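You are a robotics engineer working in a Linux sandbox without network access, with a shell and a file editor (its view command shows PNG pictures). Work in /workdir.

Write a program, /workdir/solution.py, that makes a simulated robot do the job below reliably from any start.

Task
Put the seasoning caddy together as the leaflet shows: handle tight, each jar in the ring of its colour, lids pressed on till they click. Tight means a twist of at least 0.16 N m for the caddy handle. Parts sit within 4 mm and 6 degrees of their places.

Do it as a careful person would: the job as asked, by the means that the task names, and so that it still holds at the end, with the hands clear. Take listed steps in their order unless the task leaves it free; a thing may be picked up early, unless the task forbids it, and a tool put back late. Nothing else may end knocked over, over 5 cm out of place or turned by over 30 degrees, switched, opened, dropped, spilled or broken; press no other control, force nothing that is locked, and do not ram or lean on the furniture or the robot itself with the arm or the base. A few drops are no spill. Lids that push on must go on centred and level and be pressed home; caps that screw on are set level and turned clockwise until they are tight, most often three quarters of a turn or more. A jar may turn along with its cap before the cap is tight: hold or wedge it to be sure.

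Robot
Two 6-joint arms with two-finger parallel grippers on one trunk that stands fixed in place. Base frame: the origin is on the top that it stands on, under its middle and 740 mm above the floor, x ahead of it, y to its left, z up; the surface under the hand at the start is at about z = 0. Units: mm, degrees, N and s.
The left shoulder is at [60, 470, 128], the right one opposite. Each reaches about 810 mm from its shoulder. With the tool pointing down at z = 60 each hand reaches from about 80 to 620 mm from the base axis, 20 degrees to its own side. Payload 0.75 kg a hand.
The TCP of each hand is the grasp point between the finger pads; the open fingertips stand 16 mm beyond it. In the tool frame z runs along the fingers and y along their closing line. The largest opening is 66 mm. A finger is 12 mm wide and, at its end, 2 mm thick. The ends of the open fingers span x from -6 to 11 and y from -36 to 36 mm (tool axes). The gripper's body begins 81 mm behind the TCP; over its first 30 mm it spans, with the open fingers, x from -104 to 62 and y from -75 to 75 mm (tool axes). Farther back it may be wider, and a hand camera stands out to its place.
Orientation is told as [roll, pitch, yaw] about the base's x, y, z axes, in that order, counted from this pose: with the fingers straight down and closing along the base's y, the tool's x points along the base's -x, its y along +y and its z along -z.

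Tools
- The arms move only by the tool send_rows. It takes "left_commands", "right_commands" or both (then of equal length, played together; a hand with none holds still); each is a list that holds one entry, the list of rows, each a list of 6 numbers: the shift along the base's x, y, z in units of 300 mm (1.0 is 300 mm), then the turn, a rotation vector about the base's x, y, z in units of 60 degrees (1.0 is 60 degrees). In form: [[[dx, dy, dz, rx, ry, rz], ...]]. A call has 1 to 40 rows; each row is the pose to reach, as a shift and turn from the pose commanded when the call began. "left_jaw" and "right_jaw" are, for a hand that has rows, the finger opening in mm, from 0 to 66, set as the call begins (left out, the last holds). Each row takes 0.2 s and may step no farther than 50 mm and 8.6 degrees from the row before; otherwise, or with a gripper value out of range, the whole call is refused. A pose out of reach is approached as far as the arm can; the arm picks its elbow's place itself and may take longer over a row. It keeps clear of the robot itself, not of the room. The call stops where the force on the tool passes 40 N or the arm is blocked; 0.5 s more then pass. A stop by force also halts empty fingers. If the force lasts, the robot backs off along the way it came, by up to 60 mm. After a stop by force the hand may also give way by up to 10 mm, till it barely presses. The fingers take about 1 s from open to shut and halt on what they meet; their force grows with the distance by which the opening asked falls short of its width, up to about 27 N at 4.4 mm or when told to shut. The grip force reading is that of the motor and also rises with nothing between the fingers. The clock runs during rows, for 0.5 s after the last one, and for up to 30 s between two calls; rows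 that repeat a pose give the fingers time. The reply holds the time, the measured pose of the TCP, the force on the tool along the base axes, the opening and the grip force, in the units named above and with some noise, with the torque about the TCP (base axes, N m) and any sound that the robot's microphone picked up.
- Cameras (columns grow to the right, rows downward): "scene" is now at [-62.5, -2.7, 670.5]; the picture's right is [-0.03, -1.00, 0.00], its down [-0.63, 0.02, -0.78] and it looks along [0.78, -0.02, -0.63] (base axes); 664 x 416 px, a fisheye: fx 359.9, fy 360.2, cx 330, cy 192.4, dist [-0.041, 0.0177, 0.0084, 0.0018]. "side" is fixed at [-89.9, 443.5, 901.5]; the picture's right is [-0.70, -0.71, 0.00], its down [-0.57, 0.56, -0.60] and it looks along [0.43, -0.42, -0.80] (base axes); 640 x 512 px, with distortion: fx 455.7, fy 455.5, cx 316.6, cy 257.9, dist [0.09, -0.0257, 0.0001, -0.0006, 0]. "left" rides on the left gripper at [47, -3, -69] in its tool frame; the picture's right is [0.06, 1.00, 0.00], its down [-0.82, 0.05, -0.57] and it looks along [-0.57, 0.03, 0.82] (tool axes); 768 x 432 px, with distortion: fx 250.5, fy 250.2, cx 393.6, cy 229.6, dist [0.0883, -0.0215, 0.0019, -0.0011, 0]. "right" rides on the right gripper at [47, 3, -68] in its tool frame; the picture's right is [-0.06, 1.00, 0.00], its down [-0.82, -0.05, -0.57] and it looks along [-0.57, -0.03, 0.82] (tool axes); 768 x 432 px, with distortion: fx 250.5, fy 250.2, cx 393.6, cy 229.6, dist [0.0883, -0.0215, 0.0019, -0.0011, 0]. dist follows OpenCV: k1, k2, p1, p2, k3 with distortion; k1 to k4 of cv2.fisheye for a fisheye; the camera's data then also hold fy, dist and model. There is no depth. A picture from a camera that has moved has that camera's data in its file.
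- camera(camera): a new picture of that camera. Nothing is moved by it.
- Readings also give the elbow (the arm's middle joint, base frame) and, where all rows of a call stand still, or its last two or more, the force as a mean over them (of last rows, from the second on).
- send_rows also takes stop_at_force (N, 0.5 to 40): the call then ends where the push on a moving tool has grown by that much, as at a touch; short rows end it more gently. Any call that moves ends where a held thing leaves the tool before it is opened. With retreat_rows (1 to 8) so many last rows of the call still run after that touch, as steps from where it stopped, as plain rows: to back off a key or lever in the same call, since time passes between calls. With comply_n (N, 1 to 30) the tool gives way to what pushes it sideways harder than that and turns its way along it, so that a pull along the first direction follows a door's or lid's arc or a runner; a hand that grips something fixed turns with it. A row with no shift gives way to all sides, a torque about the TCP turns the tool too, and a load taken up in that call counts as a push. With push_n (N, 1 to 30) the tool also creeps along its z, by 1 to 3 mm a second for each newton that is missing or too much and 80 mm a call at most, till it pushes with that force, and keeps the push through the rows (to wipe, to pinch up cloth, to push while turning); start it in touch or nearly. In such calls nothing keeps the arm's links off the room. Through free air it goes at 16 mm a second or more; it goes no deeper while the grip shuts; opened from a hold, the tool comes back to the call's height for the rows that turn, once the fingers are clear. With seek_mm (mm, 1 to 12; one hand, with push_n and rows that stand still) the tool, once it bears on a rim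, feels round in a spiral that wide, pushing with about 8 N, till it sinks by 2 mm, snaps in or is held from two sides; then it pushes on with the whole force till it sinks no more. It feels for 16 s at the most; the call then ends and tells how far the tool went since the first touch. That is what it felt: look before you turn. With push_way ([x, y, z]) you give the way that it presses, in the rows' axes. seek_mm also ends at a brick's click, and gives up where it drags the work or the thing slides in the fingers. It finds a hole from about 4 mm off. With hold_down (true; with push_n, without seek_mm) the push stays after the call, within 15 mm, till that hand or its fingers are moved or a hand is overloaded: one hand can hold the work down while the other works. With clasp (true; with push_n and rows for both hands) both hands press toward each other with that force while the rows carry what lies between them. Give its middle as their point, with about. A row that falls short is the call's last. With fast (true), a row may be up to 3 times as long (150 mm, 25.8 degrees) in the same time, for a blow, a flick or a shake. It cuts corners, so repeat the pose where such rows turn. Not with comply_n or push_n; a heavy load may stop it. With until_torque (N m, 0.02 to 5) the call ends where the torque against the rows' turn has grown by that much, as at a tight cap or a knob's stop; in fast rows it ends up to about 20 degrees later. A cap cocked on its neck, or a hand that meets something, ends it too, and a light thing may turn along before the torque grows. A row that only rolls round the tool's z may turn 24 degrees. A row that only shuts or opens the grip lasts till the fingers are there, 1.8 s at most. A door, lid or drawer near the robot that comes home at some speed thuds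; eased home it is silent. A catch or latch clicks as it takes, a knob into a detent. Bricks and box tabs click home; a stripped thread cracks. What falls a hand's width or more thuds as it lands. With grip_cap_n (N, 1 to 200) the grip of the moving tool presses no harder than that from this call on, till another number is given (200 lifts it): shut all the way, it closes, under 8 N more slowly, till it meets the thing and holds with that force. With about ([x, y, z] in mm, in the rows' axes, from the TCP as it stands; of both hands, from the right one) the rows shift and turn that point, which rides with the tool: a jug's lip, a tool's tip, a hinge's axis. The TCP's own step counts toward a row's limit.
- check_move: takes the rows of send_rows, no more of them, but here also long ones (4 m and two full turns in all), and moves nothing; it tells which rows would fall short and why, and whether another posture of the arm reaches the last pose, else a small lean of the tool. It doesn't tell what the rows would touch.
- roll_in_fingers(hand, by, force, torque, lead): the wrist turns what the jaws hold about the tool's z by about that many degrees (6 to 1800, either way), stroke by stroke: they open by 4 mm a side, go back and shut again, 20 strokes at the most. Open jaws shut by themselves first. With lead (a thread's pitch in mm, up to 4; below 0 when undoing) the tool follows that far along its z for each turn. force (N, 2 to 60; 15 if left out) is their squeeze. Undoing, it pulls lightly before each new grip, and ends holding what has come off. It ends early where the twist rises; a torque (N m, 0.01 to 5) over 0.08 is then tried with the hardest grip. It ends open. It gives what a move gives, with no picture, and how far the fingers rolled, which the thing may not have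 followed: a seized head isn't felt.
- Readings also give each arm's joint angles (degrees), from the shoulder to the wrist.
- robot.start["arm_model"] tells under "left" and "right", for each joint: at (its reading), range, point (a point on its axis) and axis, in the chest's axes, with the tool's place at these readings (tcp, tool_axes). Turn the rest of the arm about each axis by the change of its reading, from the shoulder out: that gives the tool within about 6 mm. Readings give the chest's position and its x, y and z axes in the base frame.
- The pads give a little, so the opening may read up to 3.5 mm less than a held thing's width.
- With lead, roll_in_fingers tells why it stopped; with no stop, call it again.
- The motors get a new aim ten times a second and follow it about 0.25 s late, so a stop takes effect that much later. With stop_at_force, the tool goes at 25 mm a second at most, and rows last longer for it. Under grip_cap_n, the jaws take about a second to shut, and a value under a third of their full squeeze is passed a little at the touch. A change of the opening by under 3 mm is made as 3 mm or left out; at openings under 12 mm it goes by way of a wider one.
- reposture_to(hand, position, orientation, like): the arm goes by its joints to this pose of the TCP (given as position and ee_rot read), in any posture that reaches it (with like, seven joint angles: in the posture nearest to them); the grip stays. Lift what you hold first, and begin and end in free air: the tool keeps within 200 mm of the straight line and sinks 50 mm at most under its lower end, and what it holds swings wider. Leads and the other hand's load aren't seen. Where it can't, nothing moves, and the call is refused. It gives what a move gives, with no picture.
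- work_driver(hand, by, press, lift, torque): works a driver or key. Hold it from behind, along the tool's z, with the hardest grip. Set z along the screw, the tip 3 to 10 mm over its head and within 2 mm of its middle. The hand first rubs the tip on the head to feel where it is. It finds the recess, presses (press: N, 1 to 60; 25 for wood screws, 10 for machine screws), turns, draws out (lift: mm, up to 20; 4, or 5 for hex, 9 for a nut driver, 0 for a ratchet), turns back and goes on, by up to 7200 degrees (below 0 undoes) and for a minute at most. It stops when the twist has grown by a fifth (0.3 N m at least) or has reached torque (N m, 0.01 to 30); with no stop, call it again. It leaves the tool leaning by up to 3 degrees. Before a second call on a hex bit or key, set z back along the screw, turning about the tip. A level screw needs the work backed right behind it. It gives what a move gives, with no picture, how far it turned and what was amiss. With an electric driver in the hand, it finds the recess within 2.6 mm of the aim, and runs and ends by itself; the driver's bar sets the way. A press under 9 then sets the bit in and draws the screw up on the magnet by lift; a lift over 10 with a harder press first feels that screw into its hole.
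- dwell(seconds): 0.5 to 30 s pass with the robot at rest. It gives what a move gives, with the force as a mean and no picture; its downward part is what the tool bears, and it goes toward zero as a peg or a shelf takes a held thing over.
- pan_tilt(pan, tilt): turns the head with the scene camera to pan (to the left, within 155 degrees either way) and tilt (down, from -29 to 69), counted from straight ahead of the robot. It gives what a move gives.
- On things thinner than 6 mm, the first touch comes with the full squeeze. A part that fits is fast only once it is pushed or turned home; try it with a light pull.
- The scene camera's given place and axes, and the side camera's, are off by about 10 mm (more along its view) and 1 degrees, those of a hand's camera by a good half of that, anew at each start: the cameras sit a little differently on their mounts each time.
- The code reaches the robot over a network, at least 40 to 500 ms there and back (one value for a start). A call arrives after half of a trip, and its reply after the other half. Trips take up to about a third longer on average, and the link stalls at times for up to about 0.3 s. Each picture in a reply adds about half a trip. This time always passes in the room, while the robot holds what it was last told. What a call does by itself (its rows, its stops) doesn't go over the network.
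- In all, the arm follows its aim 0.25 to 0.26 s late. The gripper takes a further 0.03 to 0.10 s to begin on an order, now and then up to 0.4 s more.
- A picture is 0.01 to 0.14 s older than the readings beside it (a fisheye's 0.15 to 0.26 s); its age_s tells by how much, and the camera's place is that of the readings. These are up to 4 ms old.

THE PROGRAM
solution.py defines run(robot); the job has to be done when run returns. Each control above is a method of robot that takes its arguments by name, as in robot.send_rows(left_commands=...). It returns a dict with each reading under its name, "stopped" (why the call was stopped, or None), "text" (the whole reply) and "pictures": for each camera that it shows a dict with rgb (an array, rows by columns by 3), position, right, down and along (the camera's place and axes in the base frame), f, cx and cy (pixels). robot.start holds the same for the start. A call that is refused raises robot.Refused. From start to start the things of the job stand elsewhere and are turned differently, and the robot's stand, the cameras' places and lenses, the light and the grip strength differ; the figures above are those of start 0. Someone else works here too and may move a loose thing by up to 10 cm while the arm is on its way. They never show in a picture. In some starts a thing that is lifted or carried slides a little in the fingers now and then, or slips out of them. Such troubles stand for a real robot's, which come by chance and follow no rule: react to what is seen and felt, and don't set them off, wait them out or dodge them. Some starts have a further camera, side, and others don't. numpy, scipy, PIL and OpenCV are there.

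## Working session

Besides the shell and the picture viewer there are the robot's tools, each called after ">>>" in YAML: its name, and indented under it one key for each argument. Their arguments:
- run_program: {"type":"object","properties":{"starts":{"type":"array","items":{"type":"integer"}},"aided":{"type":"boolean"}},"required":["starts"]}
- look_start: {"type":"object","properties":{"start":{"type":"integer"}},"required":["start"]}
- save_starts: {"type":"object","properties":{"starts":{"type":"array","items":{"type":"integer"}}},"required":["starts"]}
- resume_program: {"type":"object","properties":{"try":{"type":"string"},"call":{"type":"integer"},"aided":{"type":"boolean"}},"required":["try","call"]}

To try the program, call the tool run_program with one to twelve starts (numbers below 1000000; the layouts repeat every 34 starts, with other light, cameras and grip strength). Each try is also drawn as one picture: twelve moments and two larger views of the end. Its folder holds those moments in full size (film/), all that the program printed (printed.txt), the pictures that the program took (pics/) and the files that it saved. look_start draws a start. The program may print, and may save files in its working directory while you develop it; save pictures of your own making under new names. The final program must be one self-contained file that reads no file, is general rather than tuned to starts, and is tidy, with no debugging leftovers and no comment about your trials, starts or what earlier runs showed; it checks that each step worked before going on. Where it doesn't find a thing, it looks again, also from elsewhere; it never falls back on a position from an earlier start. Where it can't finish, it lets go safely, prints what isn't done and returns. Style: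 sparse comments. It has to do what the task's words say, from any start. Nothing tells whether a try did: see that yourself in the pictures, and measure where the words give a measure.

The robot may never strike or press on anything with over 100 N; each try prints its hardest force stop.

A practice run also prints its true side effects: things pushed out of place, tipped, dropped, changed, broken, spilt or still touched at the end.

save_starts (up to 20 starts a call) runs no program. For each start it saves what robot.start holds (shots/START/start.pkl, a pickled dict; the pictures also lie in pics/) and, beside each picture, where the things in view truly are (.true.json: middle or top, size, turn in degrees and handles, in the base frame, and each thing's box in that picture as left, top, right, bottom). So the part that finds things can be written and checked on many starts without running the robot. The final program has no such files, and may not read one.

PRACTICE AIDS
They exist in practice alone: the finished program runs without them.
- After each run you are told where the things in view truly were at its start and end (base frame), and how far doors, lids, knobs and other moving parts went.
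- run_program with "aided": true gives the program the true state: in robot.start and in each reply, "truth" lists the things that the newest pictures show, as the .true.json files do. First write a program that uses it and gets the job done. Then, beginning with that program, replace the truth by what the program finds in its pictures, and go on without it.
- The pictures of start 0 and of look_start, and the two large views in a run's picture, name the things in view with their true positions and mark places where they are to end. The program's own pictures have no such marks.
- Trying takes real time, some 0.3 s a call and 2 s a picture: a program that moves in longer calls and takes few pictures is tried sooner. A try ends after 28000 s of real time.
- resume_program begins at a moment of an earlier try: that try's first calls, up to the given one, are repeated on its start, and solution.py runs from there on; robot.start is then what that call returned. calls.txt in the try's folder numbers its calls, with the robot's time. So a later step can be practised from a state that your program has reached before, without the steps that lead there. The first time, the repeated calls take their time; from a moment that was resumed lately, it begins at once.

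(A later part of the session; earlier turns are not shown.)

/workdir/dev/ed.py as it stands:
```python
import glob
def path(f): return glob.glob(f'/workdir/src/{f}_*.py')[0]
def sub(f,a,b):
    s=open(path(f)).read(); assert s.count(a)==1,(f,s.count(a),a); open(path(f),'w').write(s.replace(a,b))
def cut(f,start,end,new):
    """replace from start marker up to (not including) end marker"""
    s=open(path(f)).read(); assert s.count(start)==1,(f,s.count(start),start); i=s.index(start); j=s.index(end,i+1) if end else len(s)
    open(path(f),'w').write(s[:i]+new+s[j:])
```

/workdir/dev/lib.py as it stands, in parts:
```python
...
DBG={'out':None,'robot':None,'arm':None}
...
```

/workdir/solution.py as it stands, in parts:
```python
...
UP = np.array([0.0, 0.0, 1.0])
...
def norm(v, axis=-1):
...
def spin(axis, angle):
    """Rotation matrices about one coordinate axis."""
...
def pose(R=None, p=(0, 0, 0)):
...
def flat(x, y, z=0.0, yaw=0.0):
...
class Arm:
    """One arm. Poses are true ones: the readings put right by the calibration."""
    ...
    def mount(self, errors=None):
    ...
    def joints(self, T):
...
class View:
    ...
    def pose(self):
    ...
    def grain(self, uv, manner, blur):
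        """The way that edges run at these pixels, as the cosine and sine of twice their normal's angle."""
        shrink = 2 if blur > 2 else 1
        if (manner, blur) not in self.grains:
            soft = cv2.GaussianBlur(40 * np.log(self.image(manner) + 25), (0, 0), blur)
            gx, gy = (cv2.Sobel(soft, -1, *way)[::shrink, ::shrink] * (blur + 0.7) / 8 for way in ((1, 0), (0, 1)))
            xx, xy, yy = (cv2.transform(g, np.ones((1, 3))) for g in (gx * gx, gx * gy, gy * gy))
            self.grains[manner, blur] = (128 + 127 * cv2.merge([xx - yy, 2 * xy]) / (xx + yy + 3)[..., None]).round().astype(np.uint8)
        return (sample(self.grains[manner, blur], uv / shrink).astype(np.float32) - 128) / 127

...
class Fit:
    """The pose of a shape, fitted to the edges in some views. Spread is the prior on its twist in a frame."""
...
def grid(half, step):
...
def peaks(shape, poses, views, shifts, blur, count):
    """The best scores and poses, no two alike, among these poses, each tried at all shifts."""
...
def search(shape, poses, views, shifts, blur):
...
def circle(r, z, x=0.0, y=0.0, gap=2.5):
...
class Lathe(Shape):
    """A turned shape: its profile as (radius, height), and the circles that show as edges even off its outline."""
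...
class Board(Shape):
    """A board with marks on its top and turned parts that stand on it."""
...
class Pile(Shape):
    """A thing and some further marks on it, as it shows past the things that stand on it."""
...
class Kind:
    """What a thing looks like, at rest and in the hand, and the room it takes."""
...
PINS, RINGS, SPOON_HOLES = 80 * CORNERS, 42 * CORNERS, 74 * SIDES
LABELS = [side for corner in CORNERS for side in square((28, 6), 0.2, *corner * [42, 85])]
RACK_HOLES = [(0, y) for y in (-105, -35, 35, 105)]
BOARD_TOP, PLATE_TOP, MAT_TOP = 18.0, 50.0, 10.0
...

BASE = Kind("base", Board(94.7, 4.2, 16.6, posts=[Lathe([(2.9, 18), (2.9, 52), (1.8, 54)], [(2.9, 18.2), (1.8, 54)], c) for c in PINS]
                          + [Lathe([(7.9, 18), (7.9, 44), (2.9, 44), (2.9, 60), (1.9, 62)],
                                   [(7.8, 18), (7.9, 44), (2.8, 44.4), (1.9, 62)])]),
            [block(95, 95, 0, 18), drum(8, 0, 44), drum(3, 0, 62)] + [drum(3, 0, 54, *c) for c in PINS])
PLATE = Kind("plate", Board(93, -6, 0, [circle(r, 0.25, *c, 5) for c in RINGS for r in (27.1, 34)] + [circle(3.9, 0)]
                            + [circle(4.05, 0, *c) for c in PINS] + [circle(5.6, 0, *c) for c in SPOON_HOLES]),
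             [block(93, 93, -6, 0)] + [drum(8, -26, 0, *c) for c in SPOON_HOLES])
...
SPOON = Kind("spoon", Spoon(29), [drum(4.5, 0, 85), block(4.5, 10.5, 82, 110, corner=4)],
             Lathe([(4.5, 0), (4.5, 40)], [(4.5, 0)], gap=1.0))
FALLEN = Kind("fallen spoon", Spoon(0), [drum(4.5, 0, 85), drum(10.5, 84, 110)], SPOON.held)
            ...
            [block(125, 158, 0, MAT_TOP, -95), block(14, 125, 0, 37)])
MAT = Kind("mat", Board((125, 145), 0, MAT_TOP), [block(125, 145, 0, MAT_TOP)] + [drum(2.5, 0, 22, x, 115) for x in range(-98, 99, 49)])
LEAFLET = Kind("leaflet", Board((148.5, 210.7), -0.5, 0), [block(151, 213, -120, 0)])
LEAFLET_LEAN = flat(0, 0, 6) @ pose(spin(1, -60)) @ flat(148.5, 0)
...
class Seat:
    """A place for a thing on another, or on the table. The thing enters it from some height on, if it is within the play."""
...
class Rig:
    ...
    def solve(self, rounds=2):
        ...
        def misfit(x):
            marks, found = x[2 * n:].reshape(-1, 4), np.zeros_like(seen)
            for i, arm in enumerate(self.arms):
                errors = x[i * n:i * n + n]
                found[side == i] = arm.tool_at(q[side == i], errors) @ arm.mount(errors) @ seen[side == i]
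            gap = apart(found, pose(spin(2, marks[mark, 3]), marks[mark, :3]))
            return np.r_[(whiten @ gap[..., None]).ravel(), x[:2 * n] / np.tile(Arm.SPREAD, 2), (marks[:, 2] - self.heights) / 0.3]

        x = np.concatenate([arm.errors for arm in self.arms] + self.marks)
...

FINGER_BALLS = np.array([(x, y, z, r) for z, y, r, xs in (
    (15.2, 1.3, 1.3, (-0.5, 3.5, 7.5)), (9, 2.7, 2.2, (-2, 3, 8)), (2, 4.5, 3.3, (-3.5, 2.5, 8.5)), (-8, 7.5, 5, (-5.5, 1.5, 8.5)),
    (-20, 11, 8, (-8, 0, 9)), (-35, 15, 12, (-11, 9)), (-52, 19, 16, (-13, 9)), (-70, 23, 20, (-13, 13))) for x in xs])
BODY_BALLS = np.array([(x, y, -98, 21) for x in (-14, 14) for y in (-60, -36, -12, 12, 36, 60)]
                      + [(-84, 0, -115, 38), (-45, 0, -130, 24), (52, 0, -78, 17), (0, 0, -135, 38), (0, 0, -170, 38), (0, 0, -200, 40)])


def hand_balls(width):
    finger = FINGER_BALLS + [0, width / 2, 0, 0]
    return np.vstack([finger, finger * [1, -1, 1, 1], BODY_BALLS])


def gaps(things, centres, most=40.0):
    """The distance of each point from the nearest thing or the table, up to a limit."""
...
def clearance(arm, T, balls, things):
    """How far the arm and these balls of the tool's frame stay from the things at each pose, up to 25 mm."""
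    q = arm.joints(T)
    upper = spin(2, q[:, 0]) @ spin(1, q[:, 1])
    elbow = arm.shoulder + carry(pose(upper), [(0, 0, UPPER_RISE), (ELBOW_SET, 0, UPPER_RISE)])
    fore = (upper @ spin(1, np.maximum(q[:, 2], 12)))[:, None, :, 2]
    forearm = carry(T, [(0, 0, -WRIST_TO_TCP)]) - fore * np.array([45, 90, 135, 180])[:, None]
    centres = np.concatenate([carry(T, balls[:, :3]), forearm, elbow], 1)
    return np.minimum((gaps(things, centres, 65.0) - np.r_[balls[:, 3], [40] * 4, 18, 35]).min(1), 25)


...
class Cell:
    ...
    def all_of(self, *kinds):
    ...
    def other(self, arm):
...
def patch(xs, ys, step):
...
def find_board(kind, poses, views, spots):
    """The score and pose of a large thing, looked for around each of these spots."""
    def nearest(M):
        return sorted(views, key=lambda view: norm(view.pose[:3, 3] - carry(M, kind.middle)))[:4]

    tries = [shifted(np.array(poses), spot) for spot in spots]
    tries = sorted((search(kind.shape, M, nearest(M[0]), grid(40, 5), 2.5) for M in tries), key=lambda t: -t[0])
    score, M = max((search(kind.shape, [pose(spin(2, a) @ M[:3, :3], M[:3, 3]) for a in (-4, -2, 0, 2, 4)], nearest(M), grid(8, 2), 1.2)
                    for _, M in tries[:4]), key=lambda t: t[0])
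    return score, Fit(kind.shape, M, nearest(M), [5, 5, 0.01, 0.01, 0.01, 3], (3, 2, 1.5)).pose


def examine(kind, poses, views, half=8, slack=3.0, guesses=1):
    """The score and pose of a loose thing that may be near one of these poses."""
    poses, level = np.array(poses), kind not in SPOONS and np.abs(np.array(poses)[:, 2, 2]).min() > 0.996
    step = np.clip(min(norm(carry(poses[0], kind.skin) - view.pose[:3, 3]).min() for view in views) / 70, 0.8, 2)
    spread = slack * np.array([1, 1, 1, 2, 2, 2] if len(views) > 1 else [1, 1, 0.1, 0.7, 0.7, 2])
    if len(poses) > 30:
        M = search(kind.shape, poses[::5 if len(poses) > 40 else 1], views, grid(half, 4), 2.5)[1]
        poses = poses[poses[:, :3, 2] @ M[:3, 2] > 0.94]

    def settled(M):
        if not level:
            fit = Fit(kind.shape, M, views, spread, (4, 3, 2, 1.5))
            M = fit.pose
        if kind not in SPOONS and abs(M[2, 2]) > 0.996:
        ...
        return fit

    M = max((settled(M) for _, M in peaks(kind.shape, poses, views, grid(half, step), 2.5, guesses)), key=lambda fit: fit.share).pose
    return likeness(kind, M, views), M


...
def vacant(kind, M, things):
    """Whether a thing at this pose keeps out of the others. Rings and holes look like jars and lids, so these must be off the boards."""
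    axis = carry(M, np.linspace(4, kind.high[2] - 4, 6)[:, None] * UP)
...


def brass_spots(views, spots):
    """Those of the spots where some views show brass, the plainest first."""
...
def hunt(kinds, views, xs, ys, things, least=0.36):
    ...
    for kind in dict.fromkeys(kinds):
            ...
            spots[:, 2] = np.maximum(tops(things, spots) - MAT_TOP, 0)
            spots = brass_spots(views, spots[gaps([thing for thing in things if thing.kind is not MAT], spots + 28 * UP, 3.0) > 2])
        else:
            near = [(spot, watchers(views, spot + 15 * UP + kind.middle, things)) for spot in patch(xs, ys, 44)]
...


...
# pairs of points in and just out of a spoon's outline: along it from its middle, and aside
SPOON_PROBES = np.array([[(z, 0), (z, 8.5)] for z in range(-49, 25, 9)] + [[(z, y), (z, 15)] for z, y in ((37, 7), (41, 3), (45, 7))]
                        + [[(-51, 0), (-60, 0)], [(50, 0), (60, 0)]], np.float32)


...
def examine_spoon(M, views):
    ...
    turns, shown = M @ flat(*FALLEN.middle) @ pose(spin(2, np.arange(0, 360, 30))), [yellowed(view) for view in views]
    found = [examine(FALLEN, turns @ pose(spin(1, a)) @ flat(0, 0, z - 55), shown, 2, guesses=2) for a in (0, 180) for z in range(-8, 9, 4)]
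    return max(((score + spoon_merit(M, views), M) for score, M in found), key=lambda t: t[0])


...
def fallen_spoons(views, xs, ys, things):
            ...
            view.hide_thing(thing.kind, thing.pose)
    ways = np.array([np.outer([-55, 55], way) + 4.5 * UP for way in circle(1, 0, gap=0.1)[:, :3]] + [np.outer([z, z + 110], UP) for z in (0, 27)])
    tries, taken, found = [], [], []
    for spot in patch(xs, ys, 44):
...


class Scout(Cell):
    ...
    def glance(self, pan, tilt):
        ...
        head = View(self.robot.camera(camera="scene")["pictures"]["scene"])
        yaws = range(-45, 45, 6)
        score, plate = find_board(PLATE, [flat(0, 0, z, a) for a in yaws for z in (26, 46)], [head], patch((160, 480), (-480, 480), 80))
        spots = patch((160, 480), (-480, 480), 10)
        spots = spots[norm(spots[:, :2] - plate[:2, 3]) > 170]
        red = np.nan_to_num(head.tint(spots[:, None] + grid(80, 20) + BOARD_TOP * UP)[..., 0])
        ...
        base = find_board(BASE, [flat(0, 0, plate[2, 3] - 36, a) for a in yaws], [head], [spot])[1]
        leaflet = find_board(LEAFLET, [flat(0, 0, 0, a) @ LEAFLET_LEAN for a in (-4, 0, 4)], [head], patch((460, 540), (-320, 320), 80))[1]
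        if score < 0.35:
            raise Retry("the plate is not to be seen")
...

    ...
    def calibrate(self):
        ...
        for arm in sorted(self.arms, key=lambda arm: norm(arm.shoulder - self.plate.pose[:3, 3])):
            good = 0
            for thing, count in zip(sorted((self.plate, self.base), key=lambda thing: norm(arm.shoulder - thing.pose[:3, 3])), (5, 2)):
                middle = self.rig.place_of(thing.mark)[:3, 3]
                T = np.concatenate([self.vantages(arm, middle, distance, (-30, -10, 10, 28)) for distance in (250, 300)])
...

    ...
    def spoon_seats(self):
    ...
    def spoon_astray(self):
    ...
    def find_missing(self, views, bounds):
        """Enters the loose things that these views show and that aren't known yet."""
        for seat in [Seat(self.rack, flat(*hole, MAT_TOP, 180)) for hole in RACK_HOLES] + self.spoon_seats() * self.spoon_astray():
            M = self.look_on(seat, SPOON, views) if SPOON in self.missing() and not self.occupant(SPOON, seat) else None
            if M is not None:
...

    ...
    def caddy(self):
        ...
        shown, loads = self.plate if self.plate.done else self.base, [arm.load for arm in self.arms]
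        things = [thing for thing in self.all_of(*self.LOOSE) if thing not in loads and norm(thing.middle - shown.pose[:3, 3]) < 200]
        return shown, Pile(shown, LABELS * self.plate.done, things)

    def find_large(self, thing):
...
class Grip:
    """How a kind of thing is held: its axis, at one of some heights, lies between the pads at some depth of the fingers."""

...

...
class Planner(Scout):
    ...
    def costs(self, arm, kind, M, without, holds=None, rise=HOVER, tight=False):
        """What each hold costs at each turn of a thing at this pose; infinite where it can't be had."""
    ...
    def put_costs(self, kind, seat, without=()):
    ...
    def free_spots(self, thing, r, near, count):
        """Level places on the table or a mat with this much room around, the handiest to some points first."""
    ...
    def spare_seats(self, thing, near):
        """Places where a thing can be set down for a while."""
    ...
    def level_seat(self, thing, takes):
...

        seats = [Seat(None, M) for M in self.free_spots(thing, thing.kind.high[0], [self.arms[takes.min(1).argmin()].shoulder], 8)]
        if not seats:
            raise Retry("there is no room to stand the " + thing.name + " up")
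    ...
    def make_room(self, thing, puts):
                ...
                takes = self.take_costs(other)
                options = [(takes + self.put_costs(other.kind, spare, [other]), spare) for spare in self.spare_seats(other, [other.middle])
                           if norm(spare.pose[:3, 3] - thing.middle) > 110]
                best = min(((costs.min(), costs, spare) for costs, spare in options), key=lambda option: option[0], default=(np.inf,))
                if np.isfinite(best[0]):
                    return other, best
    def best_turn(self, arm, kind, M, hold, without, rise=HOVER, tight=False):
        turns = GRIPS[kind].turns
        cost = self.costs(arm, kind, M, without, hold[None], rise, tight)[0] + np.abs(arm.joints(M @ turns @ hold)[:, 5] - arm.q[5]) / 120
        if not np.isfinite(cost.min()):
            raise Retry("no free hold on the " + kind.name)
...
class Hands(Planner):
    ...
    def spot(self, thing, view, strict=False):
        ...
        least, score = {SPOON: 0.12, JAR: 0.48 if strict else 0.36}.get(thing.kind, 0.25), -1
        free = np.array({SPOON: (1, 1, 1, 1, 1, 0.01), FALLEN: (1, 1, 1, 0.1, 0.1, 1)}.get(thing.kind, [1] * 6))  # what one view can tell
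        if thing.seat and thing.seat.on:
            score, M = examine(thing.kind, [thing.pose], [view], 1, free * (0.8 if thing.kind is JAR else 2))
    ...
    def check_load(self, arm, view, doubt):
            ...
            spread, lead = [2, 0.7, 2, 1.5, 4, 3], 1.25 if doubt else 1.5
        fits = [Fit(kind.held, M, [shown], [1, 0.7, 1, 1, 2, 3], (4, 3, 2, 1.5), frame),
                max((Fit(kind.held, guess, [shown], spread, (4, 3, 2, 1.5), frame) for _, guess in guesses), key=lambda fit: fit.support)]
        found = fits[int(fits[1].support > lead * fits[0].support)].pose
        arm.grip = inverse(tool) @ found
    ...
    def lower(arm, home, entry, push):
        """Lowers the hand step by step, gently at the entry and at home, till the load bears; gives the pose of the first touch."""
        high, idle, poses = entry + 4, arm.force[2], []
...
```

```bash
cd /workdir/dev && cat > e54.py <<'EOF'
from ed import *
sub('c','''            self.grains[manner, blur] = (128 + 127 * cv2.merge([xx - yy, 2 * xy]) / (xx + yy + 3)[..., None]).round().astype(np.uint8)
''','''            packed = 128 + 127 * cv2.merge([xx - yy, 2 * xy]) / (xx + yy + 3)[..., None]
            self.grains[manner, blur] = packed.round().astype(np.uint8)
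''')
sub('d','''BASE = Kind("base", Board(94.7, 4.2, 16.6, posts=[Lathe([(2.9, 18), (2.9, 52), (1.8, 54)], [(2.9, 18.2), (1.8, 54)], c) for c in PINS]
                          + [Lathe([(7.9, 18), (7.9, 44), (2.9, 44), (2.9, 60), (1.9, 62)],
                                   [(7.8, 18), (7.9, 44), (2.8, 44.4), (1.9, 62)])]),
''','''POSTS = [Lathe([(2.9, 18), (2.9, 52), (1.8, 54)], [(2.9, 18.2), (1.8, 54)], c) for c in PINS] + [
    Lathe([(7.9, 18), (7.9, 44), (2.9, 44), (2.9, 60), (1.9, 62)], [(7.8, 18), (7.9, 44), (2.8, 44.4), (1.9, 62)])]
BASE = Kind("base", Board(94.7, 4.2, 16.6, posts=POSTS),
''')
sub('d','''MAT = Kind("mat", Board((125, 145), 0, MAT_TOP), [block''','''MAT = Kind("mat", Board((125, 145), 0, MAT_TOP),
           [block''')
sub('e','''            return np.r_[(whiten @ gap[..., None]).ravel(), x[:2 * n] / np.tile(Arm.SPREAD, 2), (marks[:, 2] - self.heights) / 0.3]
''','''            priors = np.r_[x[:2 * n] / np.tile(Arm.SPREAD, 2), (marks[:, 2] - self.heights) / 0.3]
            return np.r_[(whiten @ gap[..., None]).ravel(), priors]
''')
cut('f','FINGER_BALLS = ','def hand_balls','''FINGER_BALLS = np.array([(x, y, z, r) for z, y, r, xs in (
    (15.2, 1.3, 1.3, (-0.5, 3.5, 7.5)), (9, 2.7, 2.2, (-2, 3, 8)), (2, 4.5, 3.3, (-3.5, 2.5, 8.5)),
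    (-8, 7.5, 5, (-5.5, 1.5, 8.5)), (-20, 11, 8, (-8, 0, 9)), (-35, 15, 12, (-11, 9)), (-52, 19, 16, (-13, 9)),
    (-70, 23, 20, (-13, 13))) for x in xs])
BODY_BALLS = np.array([(x, y, -98, 21) for x in (-14, 14) for y in (-60, -36, -12, 12, 36, 60)] + [
    (-84, 0, -115, 38), (-45, 0, -130, 24), (52, 0, -78, 17), (0, 0, -135, 38), (0, 0, -170, 38), (0, 0, -200, 40)])


''')
sub('g','''                q = arm.joints(T)
                cost = norm((T @ arm.mount())[:, :2, 3] - target[:2] - aside) / 3 + 0.15 * np.abs(q[:, 5] - arm.q[5]) + 15 * arm.parked
''','''                roll = np.abs(arm.joints(T)[:, 5] - arm.q[5])
                cost = norm((T @ arm.mount())[:, :2, 3] - target[:2] - aside) / 3 + 0.15 * roll + 15 * arm.parked
''')
sub('h','''    score, M = max((search(kind.shape, [pose(spin(2, a) @ M[:3, :3], M[:3, 3]) for a in (-4, -2, 0, 2, 4)], nearest(M), grid(8, 2), 1.2)
                    for _, M in tries[:4]), key=lambda t: t[0])
''','''    nudges = spin(2, np.arange(-4, 5, 2))
    score, M = max((search(kind.shape, pose(nudges @ M[:3, :3], M[:3, 3]), nearest(M), grid(8, 2), 1.2) for _, M in tries[:4]),
                   key=lambda t: t[0])
''')
sub('h','''    M = max((settled(M) for _, M in peaks(kind.shape, poses, views, grid(half, step), 2.5, guesses)), key=lambda fit: fit.share).pose
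''','''    fits = [settled(M) for _, M in peaks(kind.shape, poses, views, grid(half, step), 2.5, guesses)]
    M = max(fits, key=lambda fit: fit.share).pose
''')
sub('h','''"""Whether a thing at this pose keeps out of the others. Rings and holes look like jars and lids, so these must be off the boards."""''',
 '''"""Whether a thing at this pose keeps out of the others. Jars and lids, which look like rings, must be off the boards."""''')
sub('h','''            spots = brass_spots(views, spots[gaps([thing for thing in things if thing.kind is not MAT], spots + 28 * UP, 3.0) > 2])
''','''            clear = gaps([thing for thing in things if thing.kind is not MAT], spots + 28 * UP, 3.0) > 2
            spots = brass_spots(views, spots[clear])
''')
sub('h','''SPOON_PROBES = np.array([[(z, 0), (z, 8.5)] for z in range(-49, 25, 9)] + [[(z, y), (z, 15)] for z, y in ((37, 7), (41, 3), (45, 7))]
''','''SPOON_PROBES = np.array([[(z, 0), (z, 8.5)] for z in range(-49, 25, 9)]
                        + [[(z, y), (z, 15)] for z, y in ((37, 7), (41, 3), (45, 7))]
''')
sub('h','''shown, 2, guesses=2) for a in (0, 180)''','''shown, 2, guesses=2)
             for a in (0, 180)''')
sub('h','''circle(1, 0, gap=0.1)[:, :3]] + [np.outer''','''circle(1, 0, gap=0.1)[:, :3]]
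                    + [np.outer''')
sub('i','''        yaws = range(-45, 45, 6)
        score, plate = find_board(PLATE, [flat(0, 0, z, a) for a in yaws for z in (26, 46)], [head], patch((160, 480), (-480, 480), 80))
''','''        yaws = range(-45, 45, 6)
        turns = [flat(0, 0, z, a) for a in yaws for z in (26, 46)]
        score, plate = find_board(PLATE, turns, [head], patch((160, 480), (-480, 480), 80))
''')
sub('i','''        leaflet = find_board(LEAFLET, [flat(0, 0, 0, a) @ LEAFLET_LEAN for a in (-4, 0, 4)], [head], patch((460, 540), (-320, 320), 80))[1]
''','''        turns = [flat(0, 0, 0, a) @ LEAFLET_LEAN for a in (-4, 0, 4)]
        leaflet = find_board(LEAFLET, turns, [head], patch((460, 540), (-320, 320), 80))[1]
''')
sub('i','''            good = 0
            for thing, count in zip(sorted((self.plate, self.base), key=lambda thing: norm(arm.shoulder - thing.pose[:3, 3])), (5, 2)):
''','''            good, boards = 0, sorted((self.plate, self.base), key=lambda thing: norm(arm.shoulder - thing.pose[:3, 3]))
            for thing, count in zip(boards, (5, 2)):
''')
sub('i','''        for seat in [Seat(self.rack, flat(*hole, MAT_TOP, 180)) for hole in RACK_HOLES] + self.spoon_seats() * self.spoon_astray():
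''','''        seats = [Seat(self.rack, flat(*hole, MAT_TOP, 180)) for hole in RACK_HOLES]
        for seat in seats + self.spoon_seats() * self.spoon_astray():
''')
sub('i','''        things = [thing for thing in self.all_of(*self.LOOSE) if thing not in loads and norm(thing.middle - shown.pose[:3, 3]) < 200]
        return shown, Pile(shown, LABELS * self.plate.done, things)
''','''        near = [thing for thing in self.all_of(*self.LOOSE) if norm(thing.middle - shown.pose[:3, 3]) < 200]
        return shown, Pile(shown, LABELS * self.plate.done, [thing for thing in near if thing not in loads])
''')
sub('j','''        seats = [Seat(None, M) for M in self.free_spots(thing, thing.kind.high[0], [self.arms[takes.min(1).argmin()].shoulder], 8)]
''','''        arm = self.arms[takes.min(1).argmin()]
        seats = [Seat(None, M) for M in self.free_spots(thing, thing.kind.high[0], [arm.shoulder], 8)]
''')
sub('j','''                options = [(takes + self.put_costs(other.kind, spare, [other]), spare) for spare in self.spare_seats(other, [other.middle])
                           if norm(spare.pose[:3, 3] - thing.middle) > 110]
                best = min(((costs.min(), costs, spare) for costs, spare in options), key=lambda option: option[0], default=(np.inf,))
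''','''                options = [(takes + self.put_costs(other.kind, spare, [other]), spare)
                           for spare in self.spare_seats(other, [other.middle]) if norm(spare.pose[:3, 3] - thing.middle) > 110]
                best = min(((costs.min(), costs, spare) for costs, spare in options), key=lambda t: t[0], default=(np.inf,))
''')
sub('j','''        cost = self.costs(arm, kind, M, without, hold[None], rise, tight)[0] + np.abs(arm.joints(M @ turns @ hold)[:, 5] - arm.q[5]) / 120
''','''        roll = np.abs(arm.joints(M @ turns @ hold)[:, 5] - arm.q[5])
        cost = self.costs(arm, kind, M, without, hold[None], rise, tight)[0] + roll / 120
''')
sub('j','''        free = np.array({SPOON: (1, 1, 1, 1, 1, 0.01), FALLEN: (1, 1, 1, 0.1, 0.1, 1)}.get(thing.kind, [1] * 6))  # what one view can tell
''','''        # one view shows neither the turn of a spoon that stands nor the slope of one that lies
        free = np.array({SPOON: (1, 1, 1, 1, 1, 0.01), FALLEN: (1, 1, 1, 0.1, 0.1, 1)}.get(thing.kind, [1] * 6))
''')
sub('j','''        fits = [Fit(kind.held, M, [shown], [1, 0.7, 1, 1, 2, 3], (4, 3, 2, 1.5), frame),
                max((Fit(kind.held, guess, [shown], spread, (4, 3, 2, 1.5), frame) for _, guess in guesses), key=lambda fit: fit.support)]
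''','''        rivals = [Fit(kind.held, guess, [shown], spread, (4, 3, 2, 1.5), frame) for _, guess in guesses]
        fits = [Fit(kind.held, M, [shown], [1, 0.7, 1, 1, 2, 3], (4, 3, 2, 1.5), frame), max(rivals, key=lambda fit: fit.support)]
''')
sub('j','''"""Lowers the hand step by step, gently at the entry and at home, till the load bears; gives the pose of the first touch."""''','''"""Lowers the hand by steps, short ones at the entry and at home, till the load bears; gives the pose of first touch."""''')
sub('j','''"""How a kind of thing is held: its axis, at one of some heights, lies between the pads at some depth of the fingers."""''','''"""How a kind of thing is held: a point of its axis lies between the pads at some depth of the fingers."""''')
EOF
python3 e54.py; cd ..; python3 build.py final; awk 'length>130{print FNR": "length}' solution.py; python3 -c "import solution"; grep -c "DBG\|dbg" solution.py; cp -r src src_bak_050; cp solution.py final_050.py
```

```text
0
```

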